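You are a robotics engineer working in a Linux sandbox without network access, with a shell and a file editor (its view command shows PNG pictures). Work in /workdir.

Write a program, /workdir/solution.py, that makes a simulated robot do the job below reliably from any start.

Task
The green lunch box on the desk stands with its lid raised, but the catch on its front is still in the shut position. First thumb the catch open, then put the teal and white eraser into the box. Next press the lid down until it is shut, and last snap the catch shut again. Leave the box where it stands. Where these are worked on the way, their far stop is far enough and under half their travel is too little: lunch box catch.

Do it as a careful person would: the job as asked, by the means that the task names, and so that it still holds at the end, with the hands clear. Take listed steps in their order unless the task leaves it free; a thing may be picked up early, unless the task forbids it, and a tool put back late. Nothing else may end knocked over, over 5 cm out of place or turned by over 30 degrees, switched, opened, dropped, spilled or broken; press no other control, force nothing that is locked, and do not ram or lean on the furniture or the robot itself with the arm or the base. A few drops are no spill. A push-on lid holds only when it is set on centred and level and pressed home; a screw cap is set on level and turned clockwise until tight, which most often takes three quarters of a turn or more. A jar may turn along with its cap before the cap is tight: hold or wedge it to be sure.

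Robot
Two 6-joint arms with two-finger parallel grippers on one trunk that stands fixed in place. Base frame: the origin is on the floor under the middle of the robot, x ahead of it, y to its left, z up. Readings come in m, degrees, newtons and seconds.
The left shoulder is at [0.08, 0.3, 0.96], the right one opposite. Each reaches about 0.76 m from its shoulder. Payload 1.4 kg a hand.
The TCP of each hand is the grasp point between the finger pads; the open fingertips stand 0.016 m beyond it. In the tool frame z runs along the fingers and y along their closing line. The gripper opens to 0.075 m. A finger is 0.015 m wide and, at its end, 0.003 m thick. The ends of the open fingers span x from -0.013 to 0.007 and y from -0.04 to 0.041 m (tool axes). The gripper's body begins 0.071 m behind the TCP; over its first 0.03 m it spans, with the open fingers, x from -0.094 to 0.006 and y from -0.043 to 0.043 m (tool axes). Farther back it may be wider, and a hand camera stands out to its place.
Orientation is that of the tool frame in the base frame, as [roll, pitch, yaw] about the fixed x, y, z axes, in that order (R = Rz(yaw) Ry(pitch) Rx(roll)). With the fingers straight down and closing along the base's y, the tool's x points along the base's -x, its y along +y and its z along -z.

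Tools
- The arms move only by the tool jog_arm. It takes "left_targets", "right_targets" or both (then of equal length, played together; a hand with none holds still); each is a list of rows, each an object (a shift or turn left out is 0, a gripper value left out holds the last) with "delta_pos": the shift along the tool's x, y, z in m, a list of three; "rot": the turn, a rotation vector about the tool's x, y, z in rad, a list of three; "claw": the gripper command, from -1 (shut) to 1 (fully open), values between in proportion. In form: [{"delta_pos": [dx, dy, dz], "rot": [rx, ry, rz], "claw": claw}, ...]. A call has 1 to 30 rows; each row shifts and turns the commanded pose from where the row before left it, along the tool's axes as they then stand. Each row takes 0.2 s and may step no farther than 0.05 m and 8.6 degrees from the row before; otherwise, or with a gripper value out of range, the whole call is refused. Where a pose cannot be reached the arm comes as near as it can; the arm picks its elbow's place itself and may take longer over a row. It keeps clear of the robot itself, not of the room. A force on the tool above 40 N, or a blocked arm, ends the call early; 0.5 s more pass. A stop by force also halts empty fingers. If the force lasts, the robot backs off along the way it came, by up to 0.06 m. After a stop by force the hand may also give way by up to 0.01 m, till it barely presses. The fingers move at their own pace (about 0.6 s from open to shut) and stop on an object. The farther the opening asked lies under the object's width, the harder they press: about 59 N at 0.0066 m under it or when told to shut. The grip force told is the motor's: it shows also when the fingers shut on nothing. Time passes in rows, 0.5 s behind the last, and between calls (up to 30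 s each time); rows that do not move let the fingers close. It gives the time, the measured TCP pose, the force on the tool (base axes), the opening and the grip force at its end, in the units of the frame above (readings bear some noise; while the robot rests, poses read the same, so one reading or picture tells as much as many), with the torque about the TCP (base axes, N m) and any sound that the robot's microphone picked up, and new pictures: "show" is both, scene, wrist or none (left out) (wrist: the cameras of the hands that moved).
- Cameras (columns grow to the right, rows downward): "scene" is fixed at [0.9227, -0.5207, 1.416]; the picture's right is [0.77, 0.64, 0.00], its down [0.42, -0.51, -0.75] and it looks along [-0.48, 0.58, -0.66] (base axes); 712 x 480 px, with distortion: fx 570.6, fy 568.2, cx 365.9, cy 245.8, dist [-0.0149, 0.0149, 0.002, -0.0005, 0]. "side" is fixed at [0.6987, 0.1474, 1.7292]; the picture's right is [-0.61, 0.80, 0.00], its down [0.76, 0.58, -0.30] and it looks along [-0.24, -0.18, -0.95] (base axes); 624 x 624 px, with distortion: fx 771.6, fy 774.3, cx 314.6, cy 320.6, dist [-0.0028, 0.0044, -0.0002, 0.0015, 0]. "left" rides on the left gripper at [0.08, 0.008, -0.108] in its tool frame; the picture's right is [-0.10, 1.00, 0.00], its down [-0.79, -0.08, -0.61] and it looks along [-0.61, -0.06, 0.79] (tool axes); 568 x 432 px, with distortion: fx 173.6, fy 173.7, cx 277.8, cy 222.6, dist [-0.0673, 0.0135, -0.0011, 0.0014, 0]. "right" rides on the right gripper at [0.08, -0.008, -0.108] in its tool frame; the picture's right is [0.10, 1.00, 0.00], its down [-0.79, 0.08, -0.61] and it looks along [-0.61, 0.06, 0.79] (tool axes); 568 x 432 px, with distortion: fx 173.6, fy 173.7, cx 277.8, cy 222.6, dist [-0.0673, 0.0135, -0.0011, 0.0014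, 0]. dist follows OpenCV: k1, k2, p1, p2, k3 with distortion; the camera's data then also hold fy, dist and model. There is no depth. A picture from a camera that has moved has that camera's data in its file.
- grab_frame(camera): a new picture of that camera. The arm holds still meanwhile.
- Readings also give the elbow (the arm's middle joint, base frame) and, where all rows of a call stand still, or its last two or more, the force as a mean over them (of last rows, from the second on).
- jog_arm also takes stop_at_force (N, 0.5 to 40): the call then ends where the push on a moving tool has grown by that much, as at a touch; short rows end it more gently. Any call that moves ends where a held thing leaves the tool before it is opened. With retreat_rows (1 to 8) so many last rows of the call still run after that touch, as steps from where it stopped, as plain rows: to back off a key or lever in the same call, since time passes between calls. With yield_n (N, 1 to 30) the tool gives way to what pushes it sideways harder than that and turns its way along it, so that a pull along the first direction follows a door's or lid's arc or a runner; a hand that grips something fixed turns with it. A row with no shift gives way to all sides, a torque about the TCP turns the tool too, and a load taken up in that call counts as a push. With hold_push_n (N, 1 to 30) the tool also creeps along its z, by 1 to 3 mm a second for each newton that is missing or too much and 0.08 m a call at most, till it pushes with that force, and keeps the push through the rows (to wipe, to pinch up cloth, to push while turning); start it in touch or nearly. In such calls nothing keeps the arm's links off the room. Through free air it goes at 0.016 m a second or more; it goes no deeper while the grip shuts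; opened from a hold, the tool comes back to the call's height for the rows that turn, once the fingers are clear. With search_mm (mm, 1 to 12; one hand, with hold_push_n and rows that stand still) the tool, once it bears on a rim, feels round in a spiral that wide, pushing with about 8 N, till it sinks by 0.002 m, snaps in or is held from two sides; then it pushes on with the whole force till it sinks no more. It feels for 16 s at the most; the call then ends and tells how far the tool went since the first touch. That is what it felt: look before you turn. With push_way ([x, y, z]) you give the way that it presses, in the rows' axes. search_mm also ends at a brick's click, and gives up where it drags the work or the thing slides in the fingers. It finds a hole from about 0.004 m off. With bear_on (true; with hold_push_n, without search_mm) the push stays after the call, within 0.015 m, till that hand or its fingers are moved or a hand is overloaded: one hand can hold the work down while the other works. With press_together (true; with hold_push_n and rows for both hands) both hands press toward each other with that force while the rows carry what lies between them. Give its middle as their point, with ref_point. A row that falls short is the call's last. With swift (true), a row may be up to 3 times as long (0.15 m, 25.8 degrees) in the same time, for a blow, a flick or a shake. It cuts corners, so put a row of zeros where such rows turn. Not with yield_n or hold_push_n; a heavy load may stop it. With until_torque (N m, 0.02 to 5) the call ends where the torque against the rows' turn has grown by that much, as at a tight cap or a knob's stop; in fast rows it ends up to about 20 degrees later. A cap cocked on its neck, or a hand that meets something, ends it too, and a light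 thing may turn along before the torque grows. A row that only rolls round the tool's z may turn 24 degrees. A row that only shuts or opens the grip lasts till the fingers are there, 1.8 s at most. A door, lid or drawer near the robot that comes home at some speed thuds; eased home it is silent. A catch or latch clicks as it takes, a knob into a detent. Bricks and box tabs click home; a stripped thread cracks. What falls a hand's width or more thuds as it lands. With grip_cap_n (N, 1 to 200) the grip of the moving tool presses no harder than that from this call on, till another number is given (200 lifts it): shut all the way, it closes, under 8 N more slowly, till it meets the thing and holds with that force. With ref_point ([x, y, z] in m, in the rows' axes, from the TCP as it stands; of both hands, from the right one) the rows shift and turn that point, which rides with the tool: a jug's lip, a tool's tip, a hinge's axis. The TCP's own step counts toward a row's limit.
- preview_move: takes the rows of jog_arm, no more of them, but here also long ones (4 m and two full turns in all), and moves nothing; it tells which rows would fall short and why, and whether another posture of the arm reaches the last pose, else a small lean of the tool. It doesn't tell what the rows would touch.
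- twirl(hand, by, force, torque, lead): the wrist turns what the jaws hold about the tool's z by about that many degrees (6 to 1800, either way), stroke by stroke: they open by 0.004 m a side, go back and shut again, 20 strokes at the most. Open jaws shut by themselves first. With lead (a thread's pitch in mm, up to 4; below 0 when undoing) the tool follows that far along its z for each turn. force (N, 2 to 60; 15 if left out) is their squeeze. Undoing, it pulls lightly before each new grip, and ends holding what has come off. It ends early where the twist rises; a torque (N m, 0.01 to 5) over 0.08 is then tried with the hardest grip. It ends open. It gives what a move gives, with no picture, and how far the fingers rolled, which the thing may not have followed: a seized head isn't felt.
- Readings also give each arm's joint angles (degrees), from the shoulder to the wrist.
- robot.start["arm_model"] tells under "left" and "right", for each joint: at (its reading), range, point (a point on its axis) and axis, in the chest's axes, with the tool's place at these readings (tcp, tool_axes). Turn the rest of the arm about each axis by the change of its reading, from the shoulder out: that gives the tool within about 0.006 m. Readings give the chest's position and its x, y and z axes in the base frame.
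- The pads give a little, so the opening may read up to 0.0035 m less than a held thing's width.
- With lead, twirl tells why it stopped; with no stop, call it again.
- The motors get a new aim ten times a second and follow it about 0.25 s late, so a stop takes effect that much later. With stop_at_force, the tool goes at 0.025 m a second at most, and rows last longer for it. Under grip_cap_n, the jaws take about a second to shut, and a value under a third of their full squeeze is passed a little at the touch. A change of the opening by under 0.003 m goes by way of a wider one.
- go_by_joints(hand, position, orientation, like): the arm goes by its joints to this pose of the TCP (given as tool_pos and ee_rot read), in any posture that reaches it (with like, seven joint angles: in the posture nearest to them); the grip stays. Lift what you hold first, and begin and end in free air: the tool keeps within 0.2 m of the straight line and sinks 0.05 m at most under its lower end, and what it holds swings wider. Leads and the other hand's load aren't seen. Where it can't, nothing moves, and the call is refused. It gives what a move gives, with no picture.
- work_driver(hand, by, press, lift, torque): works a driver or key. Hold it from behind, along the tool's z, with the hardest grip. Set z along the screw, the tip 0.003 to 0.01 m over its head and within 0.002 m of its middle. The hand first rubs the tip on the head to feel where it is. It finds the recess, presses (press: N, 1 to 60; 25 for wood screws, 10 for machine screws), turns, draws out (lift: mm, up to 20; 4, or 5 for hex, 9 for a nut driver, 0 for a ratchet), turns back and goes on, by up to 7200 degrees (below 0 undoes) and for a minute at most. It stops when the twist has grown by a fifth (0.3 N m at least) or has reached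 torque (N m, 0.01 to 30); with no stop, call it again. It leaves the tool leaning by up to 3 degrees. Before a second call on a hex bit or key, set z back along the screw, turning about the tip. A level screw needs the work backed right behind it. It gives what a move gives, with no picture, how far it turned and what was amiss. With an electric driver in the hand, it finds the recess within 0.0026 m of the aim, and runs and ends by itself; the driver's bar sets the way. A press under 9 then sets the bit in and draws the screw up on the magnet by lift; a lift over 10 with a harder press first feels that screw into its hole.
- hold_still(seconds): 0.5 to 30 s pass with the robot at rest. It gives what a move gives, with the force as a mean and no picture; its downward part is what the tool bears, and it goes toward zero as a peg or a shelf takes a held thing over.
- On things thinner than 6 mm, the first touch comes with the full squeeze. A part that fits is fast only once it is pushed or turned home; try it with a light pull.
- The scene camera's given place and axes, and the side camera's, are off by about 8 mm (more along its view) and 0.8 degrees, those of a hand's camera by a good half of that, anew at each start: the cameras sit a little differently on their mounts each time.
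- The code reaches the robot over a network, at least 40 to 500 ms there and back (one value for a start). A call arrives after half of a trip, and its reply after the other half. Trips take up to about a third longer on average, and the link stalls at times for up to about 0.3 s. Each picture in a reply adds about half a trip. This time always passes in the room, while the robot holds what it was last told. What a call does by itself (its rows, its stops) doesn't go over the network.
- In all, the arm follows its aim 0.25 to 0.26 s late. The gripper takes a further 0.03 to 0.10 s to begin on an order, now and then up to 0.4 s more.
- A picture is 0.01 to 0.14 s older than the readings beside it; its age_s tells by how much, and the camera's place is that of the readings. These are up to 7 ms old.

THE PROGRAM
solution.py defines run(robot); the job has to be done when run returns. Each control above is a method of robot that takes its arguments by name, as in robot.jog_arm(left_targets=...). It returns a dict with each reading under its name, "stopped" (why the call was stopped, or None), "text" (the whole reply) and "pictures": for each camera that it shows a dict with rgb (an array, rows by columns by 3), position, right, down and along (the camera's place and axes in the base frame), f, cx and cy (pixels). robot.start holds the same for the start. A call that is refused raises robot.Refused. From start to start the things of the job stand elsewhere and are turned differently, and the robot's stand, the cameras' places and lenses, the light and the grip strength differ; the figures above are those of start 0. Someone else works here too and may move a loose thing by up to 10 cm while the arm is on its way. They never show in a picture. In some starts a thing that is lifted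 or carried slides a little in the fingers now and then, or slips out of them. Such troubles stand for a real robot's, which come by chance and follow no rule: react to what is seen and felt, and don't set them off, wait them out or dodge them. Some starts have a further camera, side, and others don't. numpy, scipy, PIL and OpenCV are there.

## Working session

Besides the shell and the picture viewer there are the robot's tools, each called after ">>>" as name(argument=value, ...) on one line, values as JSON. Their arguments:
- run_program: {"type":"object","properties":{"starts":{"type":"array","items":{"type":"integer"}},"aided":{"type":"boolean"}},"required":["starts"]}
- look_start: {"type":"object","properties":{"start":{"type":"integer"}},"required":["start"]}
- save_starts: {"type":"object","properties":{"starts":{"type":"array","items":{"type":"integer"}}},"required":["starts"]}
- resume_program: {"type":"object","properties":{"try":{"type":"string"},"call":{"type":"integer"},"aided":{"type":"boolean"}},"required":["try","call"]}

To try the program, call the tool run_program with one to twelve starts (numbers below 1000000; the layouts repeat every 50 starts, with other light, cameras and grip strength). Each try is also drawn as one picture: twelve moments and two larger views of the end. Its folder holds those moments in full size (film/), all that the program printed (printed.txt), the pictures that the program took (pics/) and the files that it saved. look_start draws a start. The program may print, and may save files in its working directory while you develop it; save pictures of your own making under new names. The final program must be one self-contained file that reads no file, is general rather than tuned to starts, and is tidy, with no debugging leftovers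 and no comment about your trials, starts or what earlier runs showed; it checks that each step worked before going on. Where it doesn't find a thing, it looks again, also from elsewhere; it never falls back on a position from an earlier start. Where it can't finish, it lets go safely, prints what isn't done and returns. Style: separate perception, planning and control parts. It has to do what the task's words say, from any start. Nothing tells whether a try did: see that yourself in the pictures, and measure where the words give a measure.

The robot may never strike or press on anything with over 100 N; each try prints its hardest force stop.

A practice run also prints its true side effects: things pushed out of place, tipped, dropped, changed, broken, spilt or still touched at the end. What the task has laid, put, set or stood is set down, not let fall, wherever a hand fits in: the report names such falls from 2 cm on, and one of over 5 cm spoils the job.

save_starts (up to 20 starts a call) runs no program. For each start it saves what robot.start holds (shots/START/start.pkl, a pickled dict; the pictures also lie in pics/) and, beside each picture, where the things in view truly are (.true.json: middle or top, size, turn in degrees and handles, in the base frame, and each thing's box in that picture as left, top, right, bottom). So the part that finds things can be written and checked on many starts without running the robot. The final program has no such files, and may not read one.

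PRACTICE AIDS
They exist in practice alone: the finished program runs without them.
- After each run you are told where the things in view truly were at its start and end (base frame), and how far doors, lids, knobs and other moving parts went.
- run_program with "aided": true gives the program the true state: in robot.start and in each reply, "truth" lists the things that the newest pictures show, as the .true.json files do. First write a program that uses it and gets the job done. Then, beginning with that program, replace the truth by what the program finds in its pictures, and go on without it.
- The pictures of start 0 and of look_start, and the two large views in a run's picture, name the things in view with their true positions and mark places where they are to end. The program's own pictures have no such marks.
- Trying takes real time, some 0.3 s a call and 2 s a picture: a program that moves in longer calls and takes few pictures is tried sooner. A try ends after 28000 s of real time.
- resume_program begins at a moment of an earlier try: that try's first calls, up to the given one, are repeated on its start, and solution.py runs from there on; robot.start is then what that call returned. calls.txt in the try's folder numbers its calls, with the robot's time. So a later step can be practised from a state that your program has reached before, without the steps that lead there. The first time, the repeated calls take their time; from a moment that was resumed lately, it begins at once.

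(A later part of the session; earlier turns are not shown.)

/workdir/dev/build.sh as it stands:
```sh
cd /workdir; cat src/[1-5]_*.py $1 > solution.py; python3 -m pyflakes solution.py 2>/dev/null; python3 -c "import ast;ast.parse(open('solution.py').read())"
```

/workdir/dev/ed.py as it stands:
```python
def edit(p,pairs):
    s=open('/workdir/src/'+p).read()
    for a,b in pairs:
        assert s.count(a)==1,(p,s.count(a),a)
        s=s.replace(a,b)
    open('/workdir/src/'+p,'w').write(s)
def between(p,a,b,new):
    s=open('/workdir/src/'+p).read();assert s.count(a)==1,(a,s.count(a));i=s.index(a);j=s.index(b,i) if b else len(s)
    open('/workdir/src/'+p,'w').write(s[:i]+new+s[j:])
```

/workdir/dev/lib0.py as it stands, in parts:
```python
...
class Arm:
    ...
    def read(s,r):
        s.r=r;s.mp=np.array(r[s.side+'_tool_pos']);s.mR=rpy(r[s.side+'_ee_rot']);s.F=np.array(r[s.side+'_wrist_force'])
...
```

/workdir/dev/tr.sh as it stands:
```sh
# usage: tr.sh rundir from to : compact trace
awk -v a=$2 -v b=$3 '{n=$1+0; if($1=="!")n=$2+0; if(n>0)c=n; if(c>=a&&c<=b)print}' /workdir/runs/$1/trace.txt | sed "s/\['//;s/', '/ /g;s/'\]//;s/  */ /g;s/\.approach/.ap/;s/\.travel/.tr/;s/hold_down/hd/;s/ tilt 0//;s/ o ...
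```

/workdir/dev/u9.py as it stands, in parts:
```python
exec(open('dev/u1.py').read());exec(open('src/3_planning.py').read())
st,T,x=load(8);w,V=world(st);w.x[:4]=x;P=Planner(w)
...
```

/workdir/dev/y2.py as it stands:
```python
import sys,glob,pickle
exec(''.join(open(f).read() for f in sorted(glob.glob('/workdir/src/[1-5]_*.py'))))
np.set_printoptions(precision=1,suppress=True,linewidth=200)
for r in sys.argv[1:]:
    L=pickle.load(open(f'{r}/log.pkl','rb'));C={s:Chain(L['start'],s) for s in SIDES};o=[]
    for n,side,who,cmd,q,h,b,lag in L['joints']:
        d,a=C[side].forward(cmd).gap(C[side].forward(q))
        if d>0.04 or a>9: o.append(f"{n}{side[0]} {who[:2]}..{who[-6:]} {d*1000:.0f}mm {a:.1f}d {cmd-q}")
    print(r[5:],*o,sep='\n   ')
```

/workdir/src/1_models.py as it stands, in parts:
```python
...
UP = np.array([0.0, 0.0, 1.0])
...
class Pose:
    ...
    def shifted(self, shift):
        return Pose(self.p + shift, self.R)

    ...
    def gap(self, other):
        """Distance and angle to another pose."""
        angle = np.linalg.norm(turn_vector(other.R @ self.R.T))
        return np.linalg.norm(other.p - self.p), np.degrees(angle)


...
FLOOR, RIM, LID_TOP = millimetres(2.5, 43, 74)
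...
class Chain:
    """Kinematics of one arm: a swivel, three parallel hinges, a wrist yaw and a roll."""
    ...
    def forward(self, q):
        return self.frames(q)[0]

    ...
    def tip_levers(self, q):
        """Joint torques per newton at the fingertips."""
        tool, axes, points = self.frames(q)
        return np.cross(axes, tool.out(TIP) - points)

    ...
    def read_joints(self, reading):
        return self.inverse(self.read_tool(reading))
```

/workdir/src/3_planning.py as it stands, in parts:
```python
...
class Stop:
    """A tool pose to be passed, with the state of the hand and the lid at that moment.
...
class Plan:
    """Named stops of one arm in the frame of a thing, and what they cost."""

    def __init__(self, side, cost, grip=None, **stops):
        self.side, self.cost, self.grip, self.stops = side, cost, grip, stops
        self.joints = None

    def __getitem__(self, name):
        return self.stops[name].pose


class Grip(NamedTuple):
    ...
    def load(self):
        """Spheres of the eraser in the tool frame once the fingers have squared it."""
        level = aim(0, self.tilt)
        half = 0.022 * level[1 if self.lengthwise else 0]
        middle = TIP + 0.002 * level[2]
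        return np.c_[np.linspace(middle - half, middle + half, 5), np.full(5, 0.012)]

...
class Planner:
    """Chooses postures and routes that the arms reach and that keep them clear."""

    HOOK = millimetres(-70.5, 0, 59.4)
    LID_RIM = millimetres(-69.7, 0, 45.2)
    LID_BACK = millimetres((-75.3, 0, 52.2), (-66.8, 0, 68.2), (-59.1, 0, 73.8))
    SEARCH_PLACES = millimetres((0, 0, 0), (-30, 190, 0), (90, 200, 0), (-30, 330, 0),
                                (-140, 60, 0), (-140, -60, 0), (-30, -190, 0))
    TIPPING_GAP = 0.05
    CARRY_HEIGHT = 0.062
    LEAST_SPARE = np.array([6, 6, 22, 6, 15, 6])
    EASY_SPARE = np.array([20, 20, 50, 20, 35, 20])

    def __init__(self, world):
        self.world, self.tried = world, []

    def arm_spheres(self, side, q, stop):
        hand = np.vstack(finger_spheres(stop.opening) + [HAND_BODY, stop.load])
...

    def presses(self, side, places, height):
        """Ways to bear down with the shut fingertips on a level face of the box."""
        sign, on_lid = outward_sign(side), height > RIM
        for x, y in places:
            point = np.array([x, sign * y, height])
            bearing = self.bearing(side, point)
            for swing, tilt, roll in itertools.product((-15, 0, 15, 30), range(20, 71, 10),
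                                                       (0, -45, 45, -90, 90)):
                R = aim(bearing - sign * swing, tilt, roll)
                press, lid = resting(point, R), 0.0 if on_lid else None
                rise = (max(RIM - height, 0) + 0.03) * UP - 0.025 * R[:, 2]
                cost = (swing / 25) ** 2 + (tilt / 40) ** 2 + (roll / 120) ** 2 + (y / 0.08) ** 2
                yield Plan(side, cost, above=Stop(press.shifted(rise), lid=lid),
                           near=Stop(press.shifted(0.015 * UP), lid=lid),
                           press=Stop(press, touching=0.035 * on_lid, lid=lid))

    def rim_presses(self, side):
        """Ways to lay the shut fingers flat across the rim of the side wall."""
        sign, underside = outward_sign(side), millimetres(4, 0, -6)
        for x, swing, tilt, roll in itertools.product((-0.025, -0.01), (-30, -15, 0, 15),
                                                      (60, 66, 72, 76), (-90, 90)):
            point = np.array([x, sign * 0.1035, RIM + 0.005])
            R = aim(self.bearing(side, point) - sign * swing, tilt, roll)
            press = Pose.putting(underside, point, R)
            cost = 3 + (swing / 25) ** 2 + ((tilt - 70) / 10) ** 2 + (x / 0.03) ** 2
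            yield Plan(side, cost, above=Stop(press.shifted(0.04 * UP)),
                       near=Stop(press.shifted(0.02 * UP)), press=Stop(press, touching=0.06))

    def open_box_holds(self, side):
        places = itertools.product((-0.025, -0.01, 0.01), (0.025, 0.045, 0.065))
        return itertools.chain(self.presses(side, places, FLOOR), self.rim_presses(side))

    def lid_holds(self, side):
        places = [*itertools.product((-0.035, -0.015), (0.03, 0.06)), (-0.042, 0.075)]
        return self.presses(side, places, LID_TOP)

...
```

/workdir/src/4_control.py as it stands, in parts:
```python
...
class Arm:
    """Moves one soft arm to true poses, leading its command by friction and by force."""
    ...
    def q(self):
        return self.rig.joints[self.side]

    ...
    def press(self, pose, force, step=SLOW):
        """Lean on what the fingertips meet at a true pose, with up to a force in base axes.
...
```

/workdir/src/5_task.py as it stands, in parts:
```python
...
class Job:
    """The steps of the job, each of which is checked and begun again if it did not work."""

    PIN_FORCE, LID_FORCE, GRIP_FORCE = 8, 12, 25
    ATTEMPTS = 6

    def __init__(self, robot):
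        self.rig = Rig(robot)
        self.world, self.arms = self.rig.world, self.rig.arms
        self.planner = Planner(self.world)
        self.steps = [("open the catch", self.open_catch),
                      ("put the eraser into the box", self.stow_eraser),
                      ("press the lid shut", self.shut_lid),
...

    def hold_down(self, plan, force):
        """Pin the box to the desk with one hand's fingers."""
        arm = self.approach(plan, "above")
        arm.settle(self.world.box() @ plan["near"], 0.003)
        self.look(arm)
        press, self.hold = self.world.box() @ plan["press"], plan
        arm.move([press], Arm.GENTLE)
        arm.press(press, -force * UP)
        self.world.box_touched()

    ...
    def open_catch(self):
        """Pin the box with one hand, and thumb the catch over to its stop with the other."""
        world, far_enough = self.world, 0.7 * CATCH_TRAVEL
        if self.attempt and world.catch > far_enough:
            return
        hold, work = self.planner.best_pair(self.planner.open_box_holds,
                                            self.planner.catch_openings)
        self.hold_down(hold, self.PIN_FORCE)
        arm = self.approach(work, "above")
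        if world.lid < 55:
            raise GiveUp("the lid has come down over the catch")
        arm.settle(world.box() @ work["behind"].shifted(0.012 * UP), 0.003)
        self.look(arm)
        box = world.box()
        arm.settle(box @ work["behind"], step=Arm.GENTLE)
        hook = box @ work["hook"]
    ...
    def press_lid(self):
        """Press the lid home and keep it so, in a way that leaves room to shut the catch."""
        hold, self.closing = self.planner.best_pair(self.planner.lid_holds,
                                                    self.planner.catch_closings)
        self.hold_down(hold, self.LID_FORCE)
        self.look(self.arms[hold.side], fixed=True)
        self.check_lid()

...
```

View /workdir/dev/m1.png

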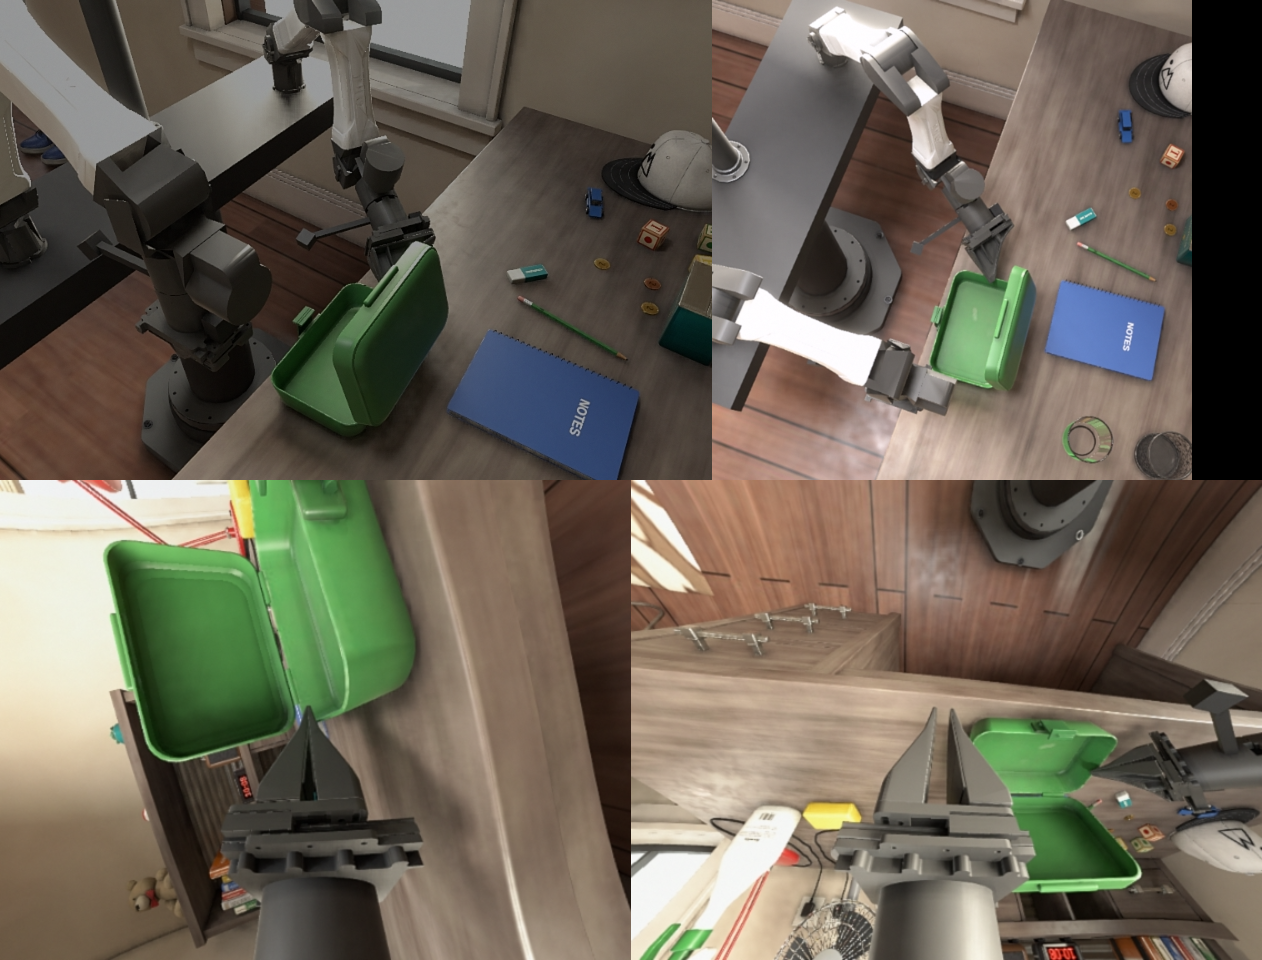

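```bash
cd /workdir && sed -n '/^class Chain/,/^class View/p' src/1_models.py src/2_perception.py | head -90; cat > /tmp/tail.py <<'E'

def run(robot):
    import pickle
    np.set_printoptions(precision=1, suppress=True, linewidth=200)
    S=pickle.load(open('/workdir/runs/042_start615/log.pkl','rb'))['start']
    C=Chain(S,'left');r=robot.start;q=C.read_joints(r);cmd=q.copy()
    print(q,r['left_wrist_force'])
    def send(goal,step,**k):
        nonlocal cmd,q
        rows=Arm.rows(type('A',(),dict(chain=C,claw=-1.0)),cmd,goal,step)
        r=robot.jog_arm(left_targets=rows,**k);cmd=goal;q=C.read_joints(r)
        g=C.forward(q).gap(C.forward(cmd))
        print(f'  rows{len(rows)} {g[0]*1000:.0f}mm {g[1]:.1f}d',cmd-q,'F',r['left_wrist_force'],r['left_ft_torque'],(r['stopped'] or '')[:18])
        if r['stopped']: cmd=q.copy()
        return r['stopped']
    q0=q.copy();d=np.degrees(C.tip_levers(q)@(-UP)/Arm.STIFFNESS);g=C.forward(q).gap(C.forward(q+d))[0]
    for name,leads,step in (('one',[.075],.01),('calls',[.03,.05,.06,.07,.08,.09,.1],.01),('one',[.075],.01),('slow',[.075],.005),('one',[.065],.01),('one',[.09],.01),('slow',[.1],.005),('two',[.04,.075],.01)):
        print(name)
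        for L in leads:
            if send(q0+d*L/g,step): break
        else: send(q0,.01)
E
sh dev/build.sh /tmp/tail.py
```

```text
class Chain:
    """Kinematics of one arm: a swivel, three parallel hinges, a wrist yaw and a roll."""

    JOINTS = [0, 1, 3, 4, 5, 6]

    def __init__(self, start, side):
        model = start["arm_model"][side]
        chest = Pose(start["chest position"], np.array(start["chest axes"]).T)
        self.side = side
        self.zero = np.array(model["at"])[self.JOINTS]
        self.limits = np.array(model["range"])[self.JOINTS]
        self.axes = unit(np.array(model["axis"])[self.JOINTS] @ chest.R.T)
        self.points = chest.out(np.array(model["point"])[self.JOINTS])
        self.tool = chest @ Pose(model["tcp"], squared(np.array(model["tool_axes"]).T))

        hinge, yaw, roll = self.axes[[1, 4, 5]]
        self.wrist = self.points[5] + roll * ((self.points[4] - self.points[5]) @ roll)
        self.plane = squared(np.array([yaw, hinge, np.cross(yaw, hinge)]).T)
        self.yaw_offset = np.arcsin(-roll @ hinge)
        self.roll_axes = self.tool.R.T @ self.plane @ turn([self.yaw_offset, 0, 0])

    def frames(self, q):
        """The tool's pose, and each joint's axis with a point on it."""
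        R, p, axes, points = np.eye(3), np.zeros(3), [], []
        for axis, point, angle in zip(self.axes, self.points, np.radians(q - self.zero)):
            axes.append(R @ axis)
            points.append(R @ point + p)
            R = R @ turn(axis * angle)
            p = points[-1] - R @ point
        return Pose(p, R) @ self.tool, np.array(axes), np.array(points)

    def forward(self, q):
        return self.frames(q)[0]

    def inverse(self, pose):
        """Joint angles for a pose; out of reach, the elbow comes out straight."""
        base, wrist = self.points[0], pose.out(self.tool.into(self.wrist))
        swivel = np.radians(self.azimuth(wrist) - self.azimuth(self.wrist))
        unswivel = turn([0, 0, -swivel])
        M = self.plane.T @ unswivel @ pose.R @ self.roll_axes
        pitch, roll = np.arctan2(M[0, 2], M[2, 2]), np.arctan2(M[1, 0], M[1, 1])
        yaw = np.arcsin(np.clip(-M[1, 2], -1, 1)) - self.yaw_offset

        points = np.vstack([self.points[1:4], self.wrist, unswivel @ (wrist - base) + base])
        shoulder, elbow, cuff, rest, goal = points @ self.plane @ [1j, 0, 1]
        upper, fore = elbow - shoulder, cuff - elbow
        span = goal - (rest - cuff) * np.exp(1j * pitch) - shoulder
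        cosine = (abs(span) ** 2 - abs(upper) ** 2 - abs(fore) ** 2) / (2 * abs(upper * fore))
        bend = np.arccos(np.clip(cosine, -1, 1)) - np.angle(fore / upper)
        lean = np.angle(span / (upper + fore * np.exp(1j * bend)))
        return self.zero + np.degrees([swivel * self.axes[0, 2], lean, bend,
                                       pitch - lean - bend, yaw, roll])

    def spare(self, q):
        """How far each joint is from its nearer limit."""
        return np.minimum(q - self.limits[:, 0], self.limits[:, 1] - q)

    def tip_levers(self, q):
        """Joint torques per newton at the fingertips."""
        tool, axes, points = self.frames(q)
        return np.cross(axes, tool.out(TIP) - points)

    def link_spheres(self, q):
        """Spheres of the shoulder, the two long links and the motor beside the wrist."""
        tool, _, points = self.frames(q)
        wrist = tool.out(self.tool.into(self.wrist))
        ends = [points[1:3], points[2:4], (wrist, wrist + 0.07 * unit(points[4] - wrist))]
        share = np.arange(6)[:, None] / 5
        return [np.r_[points[1], 0.08][None]] + [np.c_[a + share * (b - a), np.full(6, 0.038)]
                                                 for a, b in ends]

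    def azimuth(self, point):
        """Bearing of a point from the arm's base."""
        x, y = point[:2] - self.points[0, :2]
        return np.degrees(np.arctan2(y, x))

    def read_tool(self, reading):
        axes = Rotation.from_euler("xyz", reading[self.side + "_ee_rot"], degrees=True)
        return Pose(reading[self.side + "_tool_pos"], axes.as_matrix())

    def read_joints(self, reading):
        return self.inverse(self.read_tool(reading))


# --------------------------------------------------------------------------------------
# Perception
# --------------------------------------------------------------------------------------

def tint(rgb, colour):
    """How green or teal each pixel is: in grey levels, and relative to its brightness."""
```

>>> resume_program(try="041_start615", call=18, aided=true)

```text
start 615: the program ran to its end; ended at 80 s after 13 calls; force stops 0; side effects: none; picture: runs/046_start615/film.png
truly, at the start (base frame, m): lunch box catch middle [0.448, -0.145, 0.807], turned to 0.0 degrees (shut 0.0, open 80.0); eraser middle [0.658, 0.154, 0.766], turned -133.0 degrees; lunch box middle [0.526, -0.14, 0.781], turned -87.0 degrees; lunch box lid middle [0.6, -0.136, 0.881], turned to 75.0 degrees (shut 0.0, open 105.0); toy car middle [0.691, 0.39, 0.773], turned -70.0 degrees; rear wheel middle [0.684, 0.41, 0.766], turned to 0.0 degrees (shut 0.0, open 360.0); front wheel middle [0.698, 0.37, 0.766], turned to 0.0 degrees (shut 0.0, open 360.0); coin middle [0.75, 0.25, 0.761], turned -90.0 degrees; tumbler middle [0.78, -0.27, 0.806], turned -90.0 degrees; letter block middle [0.801, 0.35, 0.777], turned -102.0 degrees; pencil middle [0.751, 0.09, 0.764], turned -8.0 degrees; sponge middle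 [0.77, -0.51, 0.778]
truly, at the end (base frame, m): lunch box catch middle [0.448, -0.144, 0.807], turned to 0.0 degrees (shut 0.0, open 80.0); eraser middle [0.658, 0.154, 0.766], turned -133.0 degrees; lunch box middle [0.526, -0.139, 0.781], turned -87.0 degrees; lunch box lid middle [0.638, -0.132, 0.87], turned to 105.0 degrees (shut 0.0, open 105.0); notebook middle [0.766, -0.05, 0.766], turned -86.0 degrees; pencil middle [0.751, 0.09, 0.764], turned -8.0 degrees; tumbler middle [0.78, -0.27, 0.806], turned -90.0 degrees; coin middle [0.75, 0.25, 0.761], turned -90.0 degrees; coin middle [0.84, 0.195, 0.761], turned -90.0 degrees; coin middle [0.83, 0.25, 0.761], turned -90.0 degrees; sponge middle [0.77, -0.51, 0.778]; money tin middle [0.901, 0.18, 0.805], turned -90.0 degrees
truly, parts that move: lunch box catch turns from 0 (shut) to 80 (open) degrees: 0 at the start, 0 to 0 on the way, 0 at the end; lunch box lid turns from 0 (shut) to 105 (open) degrees: 75 at the start, 75 to 105 on the way, 105 at the end; rear wheel turns from 0 (shut) to 360 (open) degrees: 0 at the start, 0 to 0 on the way, 0 at the end; front wheel turns from 0 (shut) to 360 (open) degrees: 0 at the start, 0 to 0 on the way, 0 at the end
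[ 29.5  56.3 110.9 -55.8  84.1  87.9] [-4.2, 1.9, 4.3]
one
  rows8 72mm 12.7d [ 0.   2.3  1.5  8.8  0.8 -1.1] F [-2.2, 0.9, 8.9] [0.02, -0.21, 0.05] 
  rows8 1mm 0.5d [-0.  -0.3  0.3  0.4  0.2  0.3] F [0.6, 0.2, -0.1] [-0.06, -0.05, -0.05] 
calls
  rows4 29mm 5.4d [ 0.   0.7  0.8  3.9  0.4 -0.3] F [-0.6, 0.2, 2.3] [0.02, -0.12, -0.02] 
  rows3 48mm 8.6d [-0.   1.4  1.2  6.   0.6 -0.6] F [-1.3, 0.2, 5.1] [0.03, -0.03, 0.0] 
  rows2 58mm 10.4d [-0.   1.6  1.4  7.3  0.7 -0.8] F [-0.9, 1.5, 7.9] [0.02, -0.11, -0.03] 
  rows2 74mm 13.6d [-0.1  1.9  1.7 10.   1.  -1.5] F [0.3, -0.3, -0.9] [-0.09, -0.06, -0.04] stopped in row 2 (
one
  rows8 81mm 14.5d [-0.1  2.5  1.8 10.2  1.1 -1.6] F [1.0, -0.5, 0.1] [-0.13, -0.08, 0.0] stopped in row 8 (
slow
  rows17 79mm 14.0d [-0.1  2.6  1.7  9.7  1.1 -1.4] F [0.5, -0.6, -0.3] [-0.13, -0.03, -0.03] stopped in row 17 
one
  rows7 70mm 12.6d [-0.1  2.2  1.5  8.9  1.1 -1.1] F [1.0, -1.0, -0.4] [-0.1, -0.06, 0.0] stopped in row 7 (
one
  rows10 95mm 16.9d [-0.2  3.1  2.  11.8  1.3 -1.7] F [0.8, -0.6, -0.5] [-0.18, -0.04, -0.03] stopped in row 10 
slow
  rows22 103mm 18.2d [-0.2  3.5  2.1 12.6  1.4 -1.9] F [0.4, -1.5, -0.3] [-0.12, -0.04, -0.01] stopped in row 22 
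two
  rows5 38mm 6.6d [-0.1  1.4  0.7  4.5  0.5 -0.2] F [0.3, -0.8, 2.3] [-0.04, -0.06, 0.0] 
  rows4 81mm 14.4d [-0.2  2.7  1.4 10.3  1.3 -1.4] F [0.9, -0.9, -0.6] [-0.12, -0.05, 0.0] stopped in row 4 (
```

```bash
cd /workdir && python3 dev/y2.py runs/03[789]_* runs/040_* 2>/dev/null | tr '\n' ' ' | sed 's/ 0[34][0-9]_start/\n&/g' | sed 's/\[[^]]*\]//g; s/   */ /g' | cut -c1-260; sh dev/tr.sh 042_start615 14 52 | cut -c1-170
```

```text
037_start143 19l oc..d_down 58mm 11.7d 
 037_start144 19l oc..d_down 79mm 11.8d 33r oc..oc 45mm 8.6d 121r sl..d_down 60mm 9.4d 
 037_start146 19l oc..d_down 78mm 11.6d 156l sl..d_down 77mm 12.3d 
 038_start150 19l oc..d_down 80mm 12.5d 122l sl..d_down 79mm 12.6d 
 038_start152 19l oc..d_down 59mm 12.1d 119r sl..d_down 54mm 10.1d 
 038_start160 19l oc..d_down 81mm 12.6d 37r oc..oc 42mm 7.6d 131r sl..d_down 68mm 11.4d 
 038_start161 43l oc..d_down 78mm 12.1d 151r sl..d_down 63mm 10.9d 
 038_start174 19l oc..d_down 73mm 13.6d 113l sl..d_down 74mm 12.5d 
 038_start178 19l oc..d_down 67mm 12.8d 120r sl..d_down 52mm 9.7d 
 038_start182 19l oc..d_down 65mm 13.0d 114l sl..d_down 64mm 11.5d 
 038_start187 19l oc..d_down 61mm 12.3d 117r sl..d_down 57mm 9.9d 
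 038_start195 19l oc..d_down 80mm 13.5d 117r sl..d_down 47mm 8.8d 
 038_start197 19l oc..d_down 79mm 12.5d 35r oc..oc 42mm 7.9d 127r sl..d_down 52mm 8.6d 
 038_start198 19r oc..d_down 79mm 13.8d 122r sl..d_down 75mm 12.7d 
 038_start199 19l oc..d_down 64mm 12.5d 116r sl..d_down 48mm 8.6d 
 039_start153 19l oc..d_down 71mm 12.2d 120r sl..d_down 65mm 10.8d 
 039_start161 19l oc..d_down 73mm 11.3d 130r sl..d_down 59mm 10.6d 
 039_start166 19l oc..d_down 72mm 12.2d 125r sl..d_down 57mm 10.3d 
 039_start167 19l oc..d_down 72mm 11.3d 120r sl..d_down 54mm 9.8d 
 039_start171 19l oc..d_down 71mm 11.9d 37r oc..oc 44mm 8.4d 38r oc..oc 59mm 11.3d 126r sl..d_down 53mm 8.8d 
 039_start176 19l oc..d_down 72mm 11.7d 122r sl..d_down 59mm 10.8d 
 039_start177 19l oc..d_down 72mm 11.8d 34r oc..oc 48mm 9.2d 122r sl..d_down 66mm 11.5d 
 039_start189 19l oc..d_down 72mm 11.4d 120r sl..d_down 68mm 11.0d 
 039_start191 19l oc..d_down 72mm 12.7d 117r sl..d_down 55mm 10.1d 
 039_start193 19l oc..d_down 59mm 11.8d 118l sl..d_down 54mm 8.9d 
 039_start194 19l oc..d_down 73mm 10.7d 37r oc..oc 45mm 8.5d 38r oc..oc 59mm 11.0d 39r oc..oc 40mm 7.5d 130r sl..d_down 62mm 9.9d 
 039_start196 19l oc..d_down 72mm 11.1d 33r oc..oc 45mm 8.6d 149l sl..d_down 74mm 11.2d 
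 040_start220 21l oc..d_down 72mm 13.1d 123r sl..d_down 52mm 9.7d 
 040_start225 19l oc..d_down 72mm 11.9d 115r sl..d_down 56mm 9.8d 
 040_start228 19l oc..d_down 65mm 12.3d 116r sl..d_down 53mm 10.1d 
 040_start243 19l oc..d_down 58mm 11.7d 
 14 BOX[1] True le9 sc9 si7 [-5 -1 2] 533,-142,3 L74.8 C1 | 526,-140,3 L75.0 C0.0
15 27s l _open.hd.ap (8,93,83 a-39 t72 r-90) F [-1 1 0]
16 28s l _open.hd (7,92,63 a-39 t72 r-90) F [-1 1 1]
 17 BOX[2] True le8 [-1 0 1] 533,-142,3 L75.2 C1 | 526,-140,3 L75.0 C0.0
18 30s l _open.hd (8,94,44 a-39 t72 r-90) F [ 1 -1 -1]
19 32s l _open.hd (7,95,42 a-39 t72 r-90) F [ 2 -2 -7]
21 37s r _open.ap (-70,0,112 a0 t50 r-0) F [-1 0 1]
 25 BOX[3] True ri9 sc10 si7 [ 2 -7 0] 532,-143,3 L74.9 C1 | 526,-140,3 L75.3 C0.0
26 42s r _open.ap (-60,-1,98 a-0 t50 r-0) F [ 2 0 -2]
27 43s r _open.ap (-55,1,102 a0 t50 r0) F [ 1 0 -1]
28 44s r _open.ap (-59,-1,99 a-0 t50 r-0) F [-1 0 1]
29 46s r _open (-50,1,72 a0 t50 r0) F [ 3 0 -4]
 30 BOX[4] True ri8 [0 2 0] 533,-144,3 L75.0 C1 | 526,-140,3 L75.4 C0.0
31 48s r _open (-50,0,59 a-0 t50 r0) F [ 3 1 -3]
32 49s r _open (-58,-0,54 a-0 t50 r-0) F [-2 0 3]
33 51s r _open (-59,-0,52 a0 t49 r-0) F [-2 0 -1]
 f 3 | 526,-140,3 L75.6 C0.4
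35 52s r _open (-60,-0,52 a0 t49 r-0) F [-3 0 -2]
 f 4 | 526,-140,3 L75.7 C0.4
37 54s r _open (-60,-0,52 a0 t49 r-0) F [-3 0 -3]
 f 5 | 526,-140,3 L75.7 C0.8
39 55s r _open (-61,-0,52 a0 t49 r-0) F [-4 0 -3]
 f 6 | 526,-140,3 L75.8 C1.0
41 57s r _open (-62,0,51 a0 t49 r-0) F [-4 0 -5]
 f 7.5 | 526,-140,3 L75.8 C2.2
43 58s r _open (-62,-0,50 a0 t49 r-0) F [-4 0 -4]
 f 9 | 526,-140,3 L75.9 C2.3
45 64s r _open (-89,0,34 a0 t51 r1) F [-1 0 0]
 flat | 526,-140,3 L105.0 C80.0
47 66s r _open (-90,1,34 a0 t51 r1) F [-2 0 -1]
48 69s r _open (-57,-0,99 a0 t50 r-0) F [-1 0 1]
 51 BOX[5] True ri9 sc10 si7 [-1 0 -1] 532,-143,3 L104.1 C80 | 526,-140,3 L105.0 C80.0
52 74s r _open.park (-213,-206,155 a2 t10 r0) F [0 0 3]
```

```bash
cd /workdir && cat dev/only1.py; cat runs/042_start615/printed.txt; diff <(head -1890 runs/042_start615/solution.py) dev/solution_v4.py; tail -n +1891 runs/042_start615/solution.py | tail -45;  sh dev/tr.sh 043_start615 14 52 | cut -c1-170
```

```text
_wrap(Job,'__init__',lambda self,r,*a:setattr(self,'steps',self.steps[:1]))
Done: the eraser is in the lunch box, and lid and catch are shut.
sounds [] calls 57 real 151
    x,P=self.x.copy(),self.P.copy();ok=_old_adopt(self,S);e=_T.get('eraser');_keep('eraser',self,x,P,[s.view for s in S])
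    _say(f"  {_N[0]} ERASER[{len(_LOG)-1}]",ok,*[f'{s.view.name[:2]}:{s.score:.2f}' for s in S],*_H[-1:],f"at {self.x[6]*1000:.0f},{self.x[7]*1000:.0f},{self.x[8]:.0f}",e and (e['centre'],e['yaw'],e['tilt']));return ok
World.adopt=_adopt
if _NOSIDE:
    _wrap(Rig,'__init__',lambda self,r,*a:setattr(self,'cameras',['scene']))
_wrap(Planner,'best_pair',lambda s,r,*a:_say('PAIR',*[f'{p.side} {p.cost:.1f} {_desc(list(p.stops.values())[-1].pose)}' for p in r]))
_run=run
def run(robot):
    import traceback,builtins
    t=_tm.time();g=globals();g['print']=lambda *a:(_say('>>>',*a),builtins.print(*a))
    try: _run(robot)
    except Exception: print(traceback.format_exc()[-1500:])
    open('trace.txt','w').write('\n'.join(_OUT)+'\n');_pk.dump(dict(log=_LOG,joints=_J,start={k:v for k,v in robot.start.items() if k!='pictures'}),open('log.pkl','wb'))
    builtins.print('sounds',[o.split()[1]+o.split()[-1][1:-2] for o in _OUT if 'heard' in o],'calls',_N[0],'real',round(_tm.time()-t))
_wrap(Job,'__init__',lambda self,r,*a:setattr(self,'steps',self.steps[:1]))
def _rims(self,side):
    sign=outward_sign(side)
    for x,swing,tilt,roll in itertools.product((-.025,-.01),(-15,0,15),(60,66,72),(-90,90)):
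        point=np.array([x,sign*.1035,RIM]);R=aim(self.bearing(side,point)-sign*swing,tilt,roll)
        press=Pose.putting(millimetres(4,0,-6),point+.006*UP,R)
        yield Plan(side,(swing/25)**2+((tilt-70)/10)**2+((x+.01)/.02)**2,above=Stop(press.shifted(.04*UP)),near=Stop(press.shifted(.02*UP)),press=Stop(press,touching=.06))
Planner.open_box_holds=_rims
_co=Planner.catch_openings
def _co2(self,side):
    for p in _co(self,side):
        if abs(-p['hook'].R[2,2]-np.cos(np.radians(_TILT)))<.01: yield p
Planner.catch_openings=_co2
def _open(self):
    world=self.world
    hold,work=self.planner.best_pair(self.planner.open_box_holds,self.planner.catch_openings)
    self.hold_down(hold,_PIN)
    arm=self.approach(work,'above')
    arm.settle(world.box()@work['behind'].shifted(.012*UP),.003);self.look(arm);box=world.box()
    arm.settle(box@work['behind'],step=Arm.GENTLE);hook=box@work['hook']
    pull=-np.cos(np.radians(_DIP))*self.box_axis(0)-np.sin(np.radians(_DIP))*UP
    arm.move([hook],Arm.GENTLE)
    for force in (3,4,5,6,7.5,9):
        arm.press(hook,force*pull,Arm.GENTLE);self.rig.call('grab_frame',camera='scene');_say('   f',force,_truth())
        drawn=(hook.out(TIP)-arm.tip)@self.box_axis(0);on_rim=box.into(arm.tip)[2]<RIM+.0045
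        if drawn>(.006 if on_rim else .012): break
    arm.move([box@work['over'],box@work['flat']],Arm.GENTLE);self.rig.call('grab_frame',camera='scene');_say('   flat',_truth())
    arm.press(box@work['flat'],-1.5*UP,Arm.GENTLE);arm.move([box@work['over'],box@work['above']]);world.box_touched()
    self.look(arm,fixed=True,catch=True);self.park(arm);self.let_up()
Job.open_catch=_open
_TILT,_DIP,_PIN=50,45,6
 14 BOX[1] True le9 sc9 si7 [-5 0 3] 533,-142,3 L74.8 C1 | 526,-140,3 L75.0 C0.0
15 42s l oc.hd.ap (7,93,81 a-39 t72 r-90) F [-1 1 1]
16 43s l oc.hd (8,92,63 a-39 t72 r-90) F [0 0 0]
 17 BOX[2] True le9 [-2 -2 0] 534,-141,3 L75.3 C1 | 526,-140,3 L75.0 C0.0
18 46s l oc.hd (8,95,44 a-39 t72 r-90) F [ 1 -1 -1]
 lead 19 l 72mm 12.3d rows 8 [ 0. 2.8 1.4 8.2 0.9 -1.2] force [-0.3, 0.0, 7.1] [0.02, -0.11, 0.02]
19 48s l oc.hd (7,95,41 a-39 t72 r-90) F [ 2 -2 -7]
21 52s r oc.ap (-70,2,108 a0 t40 r-0) F [-1 0 1]
 25 BOX[3] True ri9 sc10 si8 [ 2 -6 1] 531,-143,3 L74.9 C1 | 526,-140,3 L75.3 C0.0
26 57s r oc.ap (-60,-1,96 a-0 t40 r-0) F [ 1 0 -1]
27 58s r oc.ap (-58,1,99 a0 t40 r0) F [0 0 0]
28 60s r oc (-52,1,69 a-0 t40 r-0) F [ 2 0 -4]
 29 BOX[4] True ri8 [-1 1 1] 532,-143,2 L74.8 C1 | 526,-140,3 L75.4 C0.0
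30 62s r oc (-51,-1,57 a0 t40 r0) F [ 2 0 -3]
31 63s r oc (-58,-1,53 a-0 t40 r-0) F [-1 0 1]
32 65s r oc (-60,-2,51 a-0 t40 r-0) F [-2 0 -1]
33 66s r oc (-61,-1,51 a-0 t39 r-0) F [-3 0 -1]
 lead 34 r 39mm 7.7d rows 2 [ 0.4 1. 1.3 5.2 -1. 0.1] force [3.1, -0.1, 2.6] [0.02, -0.05, 0.02]
34 67s r oc (-62,-1,50 a-0 t39 r-0) F [-3 0 -2]
35 68s r oc (-91,-7,32 a-2 t33 r-4) F [-1 0 -2]
36 72s r oc (-90,-0,32 a0 t41 r1) F [ 1 0 -2]
37 73s r oc (-90,0,32 a0 t41 r0) F [-1 0 -1]
38 77s r oc (-58,-0,99 a0 t40 r0) F [-1 0 2]
 41 BOX[5] True ri8 sc10 si6 [0 1 0] 531,-143,2 L104.3 C77 | 525,-140,3 L105.0 C80.0
42 82s r oc.park (-210,-207,155 a1 t10 r-1) F [0 0 4]
44 86s l oc.let_up (9,95,44 a-39 t72 r-90) F [ 1 0 -1]
45 88s l oc.let_up (7,94,81 a-39 t72 r-90) F [ 0 -1 -1]
46 93s l oc.let_up.park (-177,513,156 a-7 t10 r1) F [0 0 2]
>>> Done: the eraser is in the lunch box, and lid and catch are shut.
```

```bash
cd /workdir && python3 - <<'E'
exec(open('dev/ed.py').read())
edit('src/3_planning.py',[
('''    """Named stops of one arm in the frame of a thing, and what they cost."""

    def __init__(self, side, cost, grip=None, **stops):
        self.side, self.cost, self.grip, self.stops = side, cost, grip, stops
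        self.joints = None
''','''    """Named stops of one arm in the frame of a thing, what they cost and how hard it presses."""

    def __init__(self, side, cost, grip=None, force=0.0, **stops):
        self.side, self.cost, self.grip, self.stops = side, cost, grip, stops
        self.force, self.joints = force, None
'''),
('''    TIPPING_GAP = 0.05
''','''    FLOOR_FORCE, RIM_FORCE, LID_FORCE = 8.0, 5.2, 12.0
    TIPPING_GAP = 0.05
'''),
('''    def presses(self, side, places, height):''','''    def presses(self, side, places, height, force):'''),
('''                yield Plan(side, cost, above=Stop(press.shifted(rise), lid=lid),''','''                yield Plan(side, cost, force=force, above=Stop(press.shifted(rise), lid=lid),'''),
('''            yield Plan(side, cost, above=Stop(press.shifted(0.04 * UP)),''','''            yield Plan(side, cost, force=self.RIM_FORCE, above=Stop(press.shifted(0.04 * UP)),'''),
('''        return itertools.chain(self.presses(side, places, FLOOR), self.rim_presses(side))''','''        return itertools.chain(self.presses(side, places, FLOOR, self.FLOOR_FORCE),
                               self.rim_presses(side))'''),
('''        return self.presses(side, places, LID_TOP)''','''        return self.presses(side, places, LID_TOP, self.LID_FORCE)'''),
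])
edit('src/5_task.py',[
('''    PIN_FORCE, LID_FORCE, GRIP_FORCE = 8, 12, 25
''','''    GRIP_FORCE = 25
'''),
('''    def hold_down(self, plan, force):''','''    def hold_down(self, plan):'''),
('''        arm.press(press, -force * UP)''','''        arm.press(press, -plan.force * UP)'''),
('''        self.hold_down(hold, self.PIN_FORCE)''','''        self.hold_down(hold)'''),
('''        self.hold_down(hold, self.LID_FORCE)''','''        self.hold_down(hold)'''),
])
E
grep -h "^PAIR" runs/03[789]_*/trace.txt runs/040_*/trace.txt | head -3; for r in runs/03[789]_* runs/040_*; do echo $r $(grep -h "^PAIR" $r/trace.txt | head -1 | cut -c1-60); done | awk '{split($6,a,","); if (a[3]>30) print}'; cat dev/dbg.py dev/only1.py > /tmp/tail.py; sh dev/build.sh /tmp/tail.py; awk 'length>100' src/*.py
```

```text
PAIR left 4.4 (1,88,39 a-63 t66 r-90) right 5.1 (-93,0,30 a30 t35 r-0)
PAIR right 2.3 (-15,-60,77 a45 t20 r0) left 4.2 (-83,0,50 a0 t30 r90)
PAIR left 3.2 (8,93,42 a-38 t72 r-90) right 0.0 (-93,0,30 a0 t45 r0)Traceback (most recent call last):
  File "<stdin>", line 2, in <module>
  File "<string>", line 2, in edit
FileNotFoundError: [Errno 2] No such file or directory: '/workdir/src/src/3_planning.py'
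```

```bash
cd /workdir && python3 - <<'E'
exec(open('dev/ed.py').read())
edit('3_planning.py',[
('''    """Named stops of one arm in the frame of a thing, and what they cost."""

    def __init__(self, side, cost, grip=None, **stops):
        self.side, self.cost, self.grip, self.stops = side, cost, grip, stops
        self.joints = None
''','''    """Named stops of one arm in the frame of a thing, their cost, and how hard to press."""

    def __init__(self, side, cost, grip=None, force=0.0, **stops):
        self.side, self.cost, self.grip, self.stops = side, cost, grip, stops
        self.force, self.joints = force, None
'''),
('''    TIPPING_GAP = 0.05
''','''    FLOOR_FORCE, RIM_FORCE, LID_FORCE = 8.0, 5.2, 12.0
    TIPPING_GAP = 0.05
'''),
('''    def presses(self, side, places, height):''','''    def presses(self, side, places, height, force):'''),
('''                yield Plan(side, cost, above=Stop(press.shifted(rise), lid=lid),''','''                yield Plan(side, cost, force=force, above=Stop(press.shifted(rise), lid=lid),'''),
('''            yield Plan(side, cost, above=Stop(press.shifted(0.04 * UP)),''','''            yield Plan(side, cost, force=self.RIM_FORCE, above=Stop(press.shifted(0.04 * UP)),'''),
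('''        return itertools.chain(self.presses(side, places, FLOOR), self.rim_presses(side))''','''        return itertools.chain(self.presses(side, places, FLOOR, self.FLOOR_FORCE),
                               self.rim_presses(side))'''),
('''        return self.presses(side, places, LID_TOP)''','''        return self.presses(side, places, LID_TOP, self.LID_FORCE)'''),
])
edit('5_task.py',[
('''    PIN_FORCE, LID_FORCE, GRIP_FORCE = 8, 12, 25
''','''    GRIP_FORCE = 25
'''),
('''    def hold_down(self, plan, force):''','''    def hold_down(self, plan):'''),
('''        arm.press(press, -force * UP)''','''        arm.press(press, -plan.force * UP)'''),
('''        self.hold_down(hold, self.PIN_FORCE)''','''        self.hold_down(hold)'''),
('''        self.hold_down(hold, self.LID_FORCE)''','''        self.hold_down(hold)'''),
])
E
for r in runs/03[789]_* runs/040_*; do echo $r $(grep -h "^PAIR" $r/trace.txt | head -1 | cut -c1-100); done | awk '{split($5,a,","); if (a[3]+0>30) print}'; cat dev/dbg.py dev/only1.py > /tmp/tail.py; sh dev/build.sh /tmp/tail.py; awk 'length>100' src/*.py
```

```text
runs/037_start143 PAIR left 4.4 (1,88,39 a-63 t66 r-90) right 5.1 (-93,0,30 a30 t35 r-0)
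runs/037_start144 PAIR left 3.2 (8,93,42 a-38 t72 r-90) right 0.0 (-93,0,30 a0 t45 r0)
runs/037_start146 PAIR left 3.2 (5,90,42 a-50 t72 r-90) right 0.0 (-93,0,30 a0 t45 r0)
runs/038_start150 PAIR left 3.2 (8,94,42 a-36 t72 r-90) right 0.0 (-93,0,30 a0 t45 r0)
runs/038_start152 PAIR left 4.3 (0,87,39 a-66 t66 r-90) right 1.0 (-93,0,30 a0 t40 r0)
runs/038_start160 PAIR left 3.2 (8,94,42 a-36 t72 r-90) right 0.0 (-93,0,30 a0 t45 r0)
runs/038_start161 PAIR left 3.2 (7,93,42 a-40 t72 r-90) right 0.2 (-93,0,30 a0 t40 r0)
runs/038_start174 PAIR left 3.5 (6,92,42 a-44 t72 r-90) right 0.7 (-93,0,30 a-10 t40 r0)
runs/038_start178 PAIR left 3.6 (0,86,42 a-68 t72 r-90) right 2.3 (-93,0,30 a-10 t35 r-0)
runs/038_start182 PAIR left 3.7 (7,93,42 a-39 t72 r-90) right 0.0 (-93,0,30 a0 t45 r0)
runs/038_start187 PAIR left 3.9 (7,93,42 a-39 t72 r-90) right 0.0 (-93,0,30 a0 t45 r0)
runs/038_start195 PAIR left 3.5 (7,92,42 a-43 t72 r-90) right 0.9 (-93,0,30 a-10 t40 r0)
runs/038_start197 PAIR left 3.5 (6,92,42 a-44 t72 r-90) right 0.0 (-93,0,30 a0 t45 r0)
runs/038_start198 PAIR right 3.5 (7,-93,42 a39 t72 r90) left 0.2 (-93,0,30 a0 t50 r0)
runs/038_start199 PAIR left 3.9 (1,88,39 a-64 t66 r-90) right 1.0 (-93,0,30 a-10 t40 r0)
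runs/039_start153 PAIR left 3.5 (6,92,42 a-45 t72 r-90) right 0.0 (-93,0,30 a0 t45 r0)
runs/039_start161 PAIR left 3.2 (7,93,42 a-40 t72 r-90) right 0.2 (-93,0,30 a0 t40 r0)
runs/039_start166 PAIR left 3.5 (8,94,42 a-36 t72 r-90) right 0.0 (-93,0,30 a0 t45 r0)
runs/039_start167 PAIR left 3.5 (6,91,42 a-45 t72 r-90) right 0.4 (-93,0,30 a0 t40 r0)
runs/039_start171 PAIR left 3.2 (7,93,42 a-39 t72 r-90) right 0.0 (-93,0,30 a0 t45 r0)
runs/039_start176 PAIR left 3.2 (8,93,42 a-38 t72 r-90) right 0.4 (-93,0,30 a0 t40 r0)
runs/039_start177 PAIR left 3.5 (8,95,42 a-34 t72 r-90) right 0.3 (-93,0,30 a10 t45 r0)
runs/039_start189 PAIR left 3.5 (8,94,42 a-37 t72 r-90) right 0.0 (-93,0,30 a0 t45 r0)
runs/039_start191 PAIR left 3.5 (6,91,42 a-48 t72 r-90) right 0.6 (-93,0,30 a0 t40 r0)
runs/039_start193 PAIR left 4.3 (1,88,39 a-63 t66 r-90) right 5.2 (-93,0,30 a30 t35 r-0)
runs/039_start194 PAIR left 3.2 (8,93,42 a-38 t72 r-90) right 0.0 (-93,0,30 a0 t45 r0)
runs/039_start196 PAIR left 3.2 (5,90,42 a-50 t72 r-90) right 0.0 (-93,0,30 a0 t45 r0)
runs/040_start220 PAIR left 3.2 (5,90,42 a-52 t72 r-90) right 1.2 (-93,0,30 a0 t35 r0)
runs/040_start225 PAIR left 3.2 (5,90,42 a-50 t72 r-90) right 1.1 (-93,0,30 a0 t35 r0)
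runs/040_start228 PAIR left 3.6 (0,86,42 a-69 t72 r-90) right 2.5 (-93,0,30 a-10 t35 r-0)
runs/040_start243 PAIR left 4.4 (1,88,39 a-63 t66 r-90) right 5.2 (-93,0,30 a30 t35 r-0)
```

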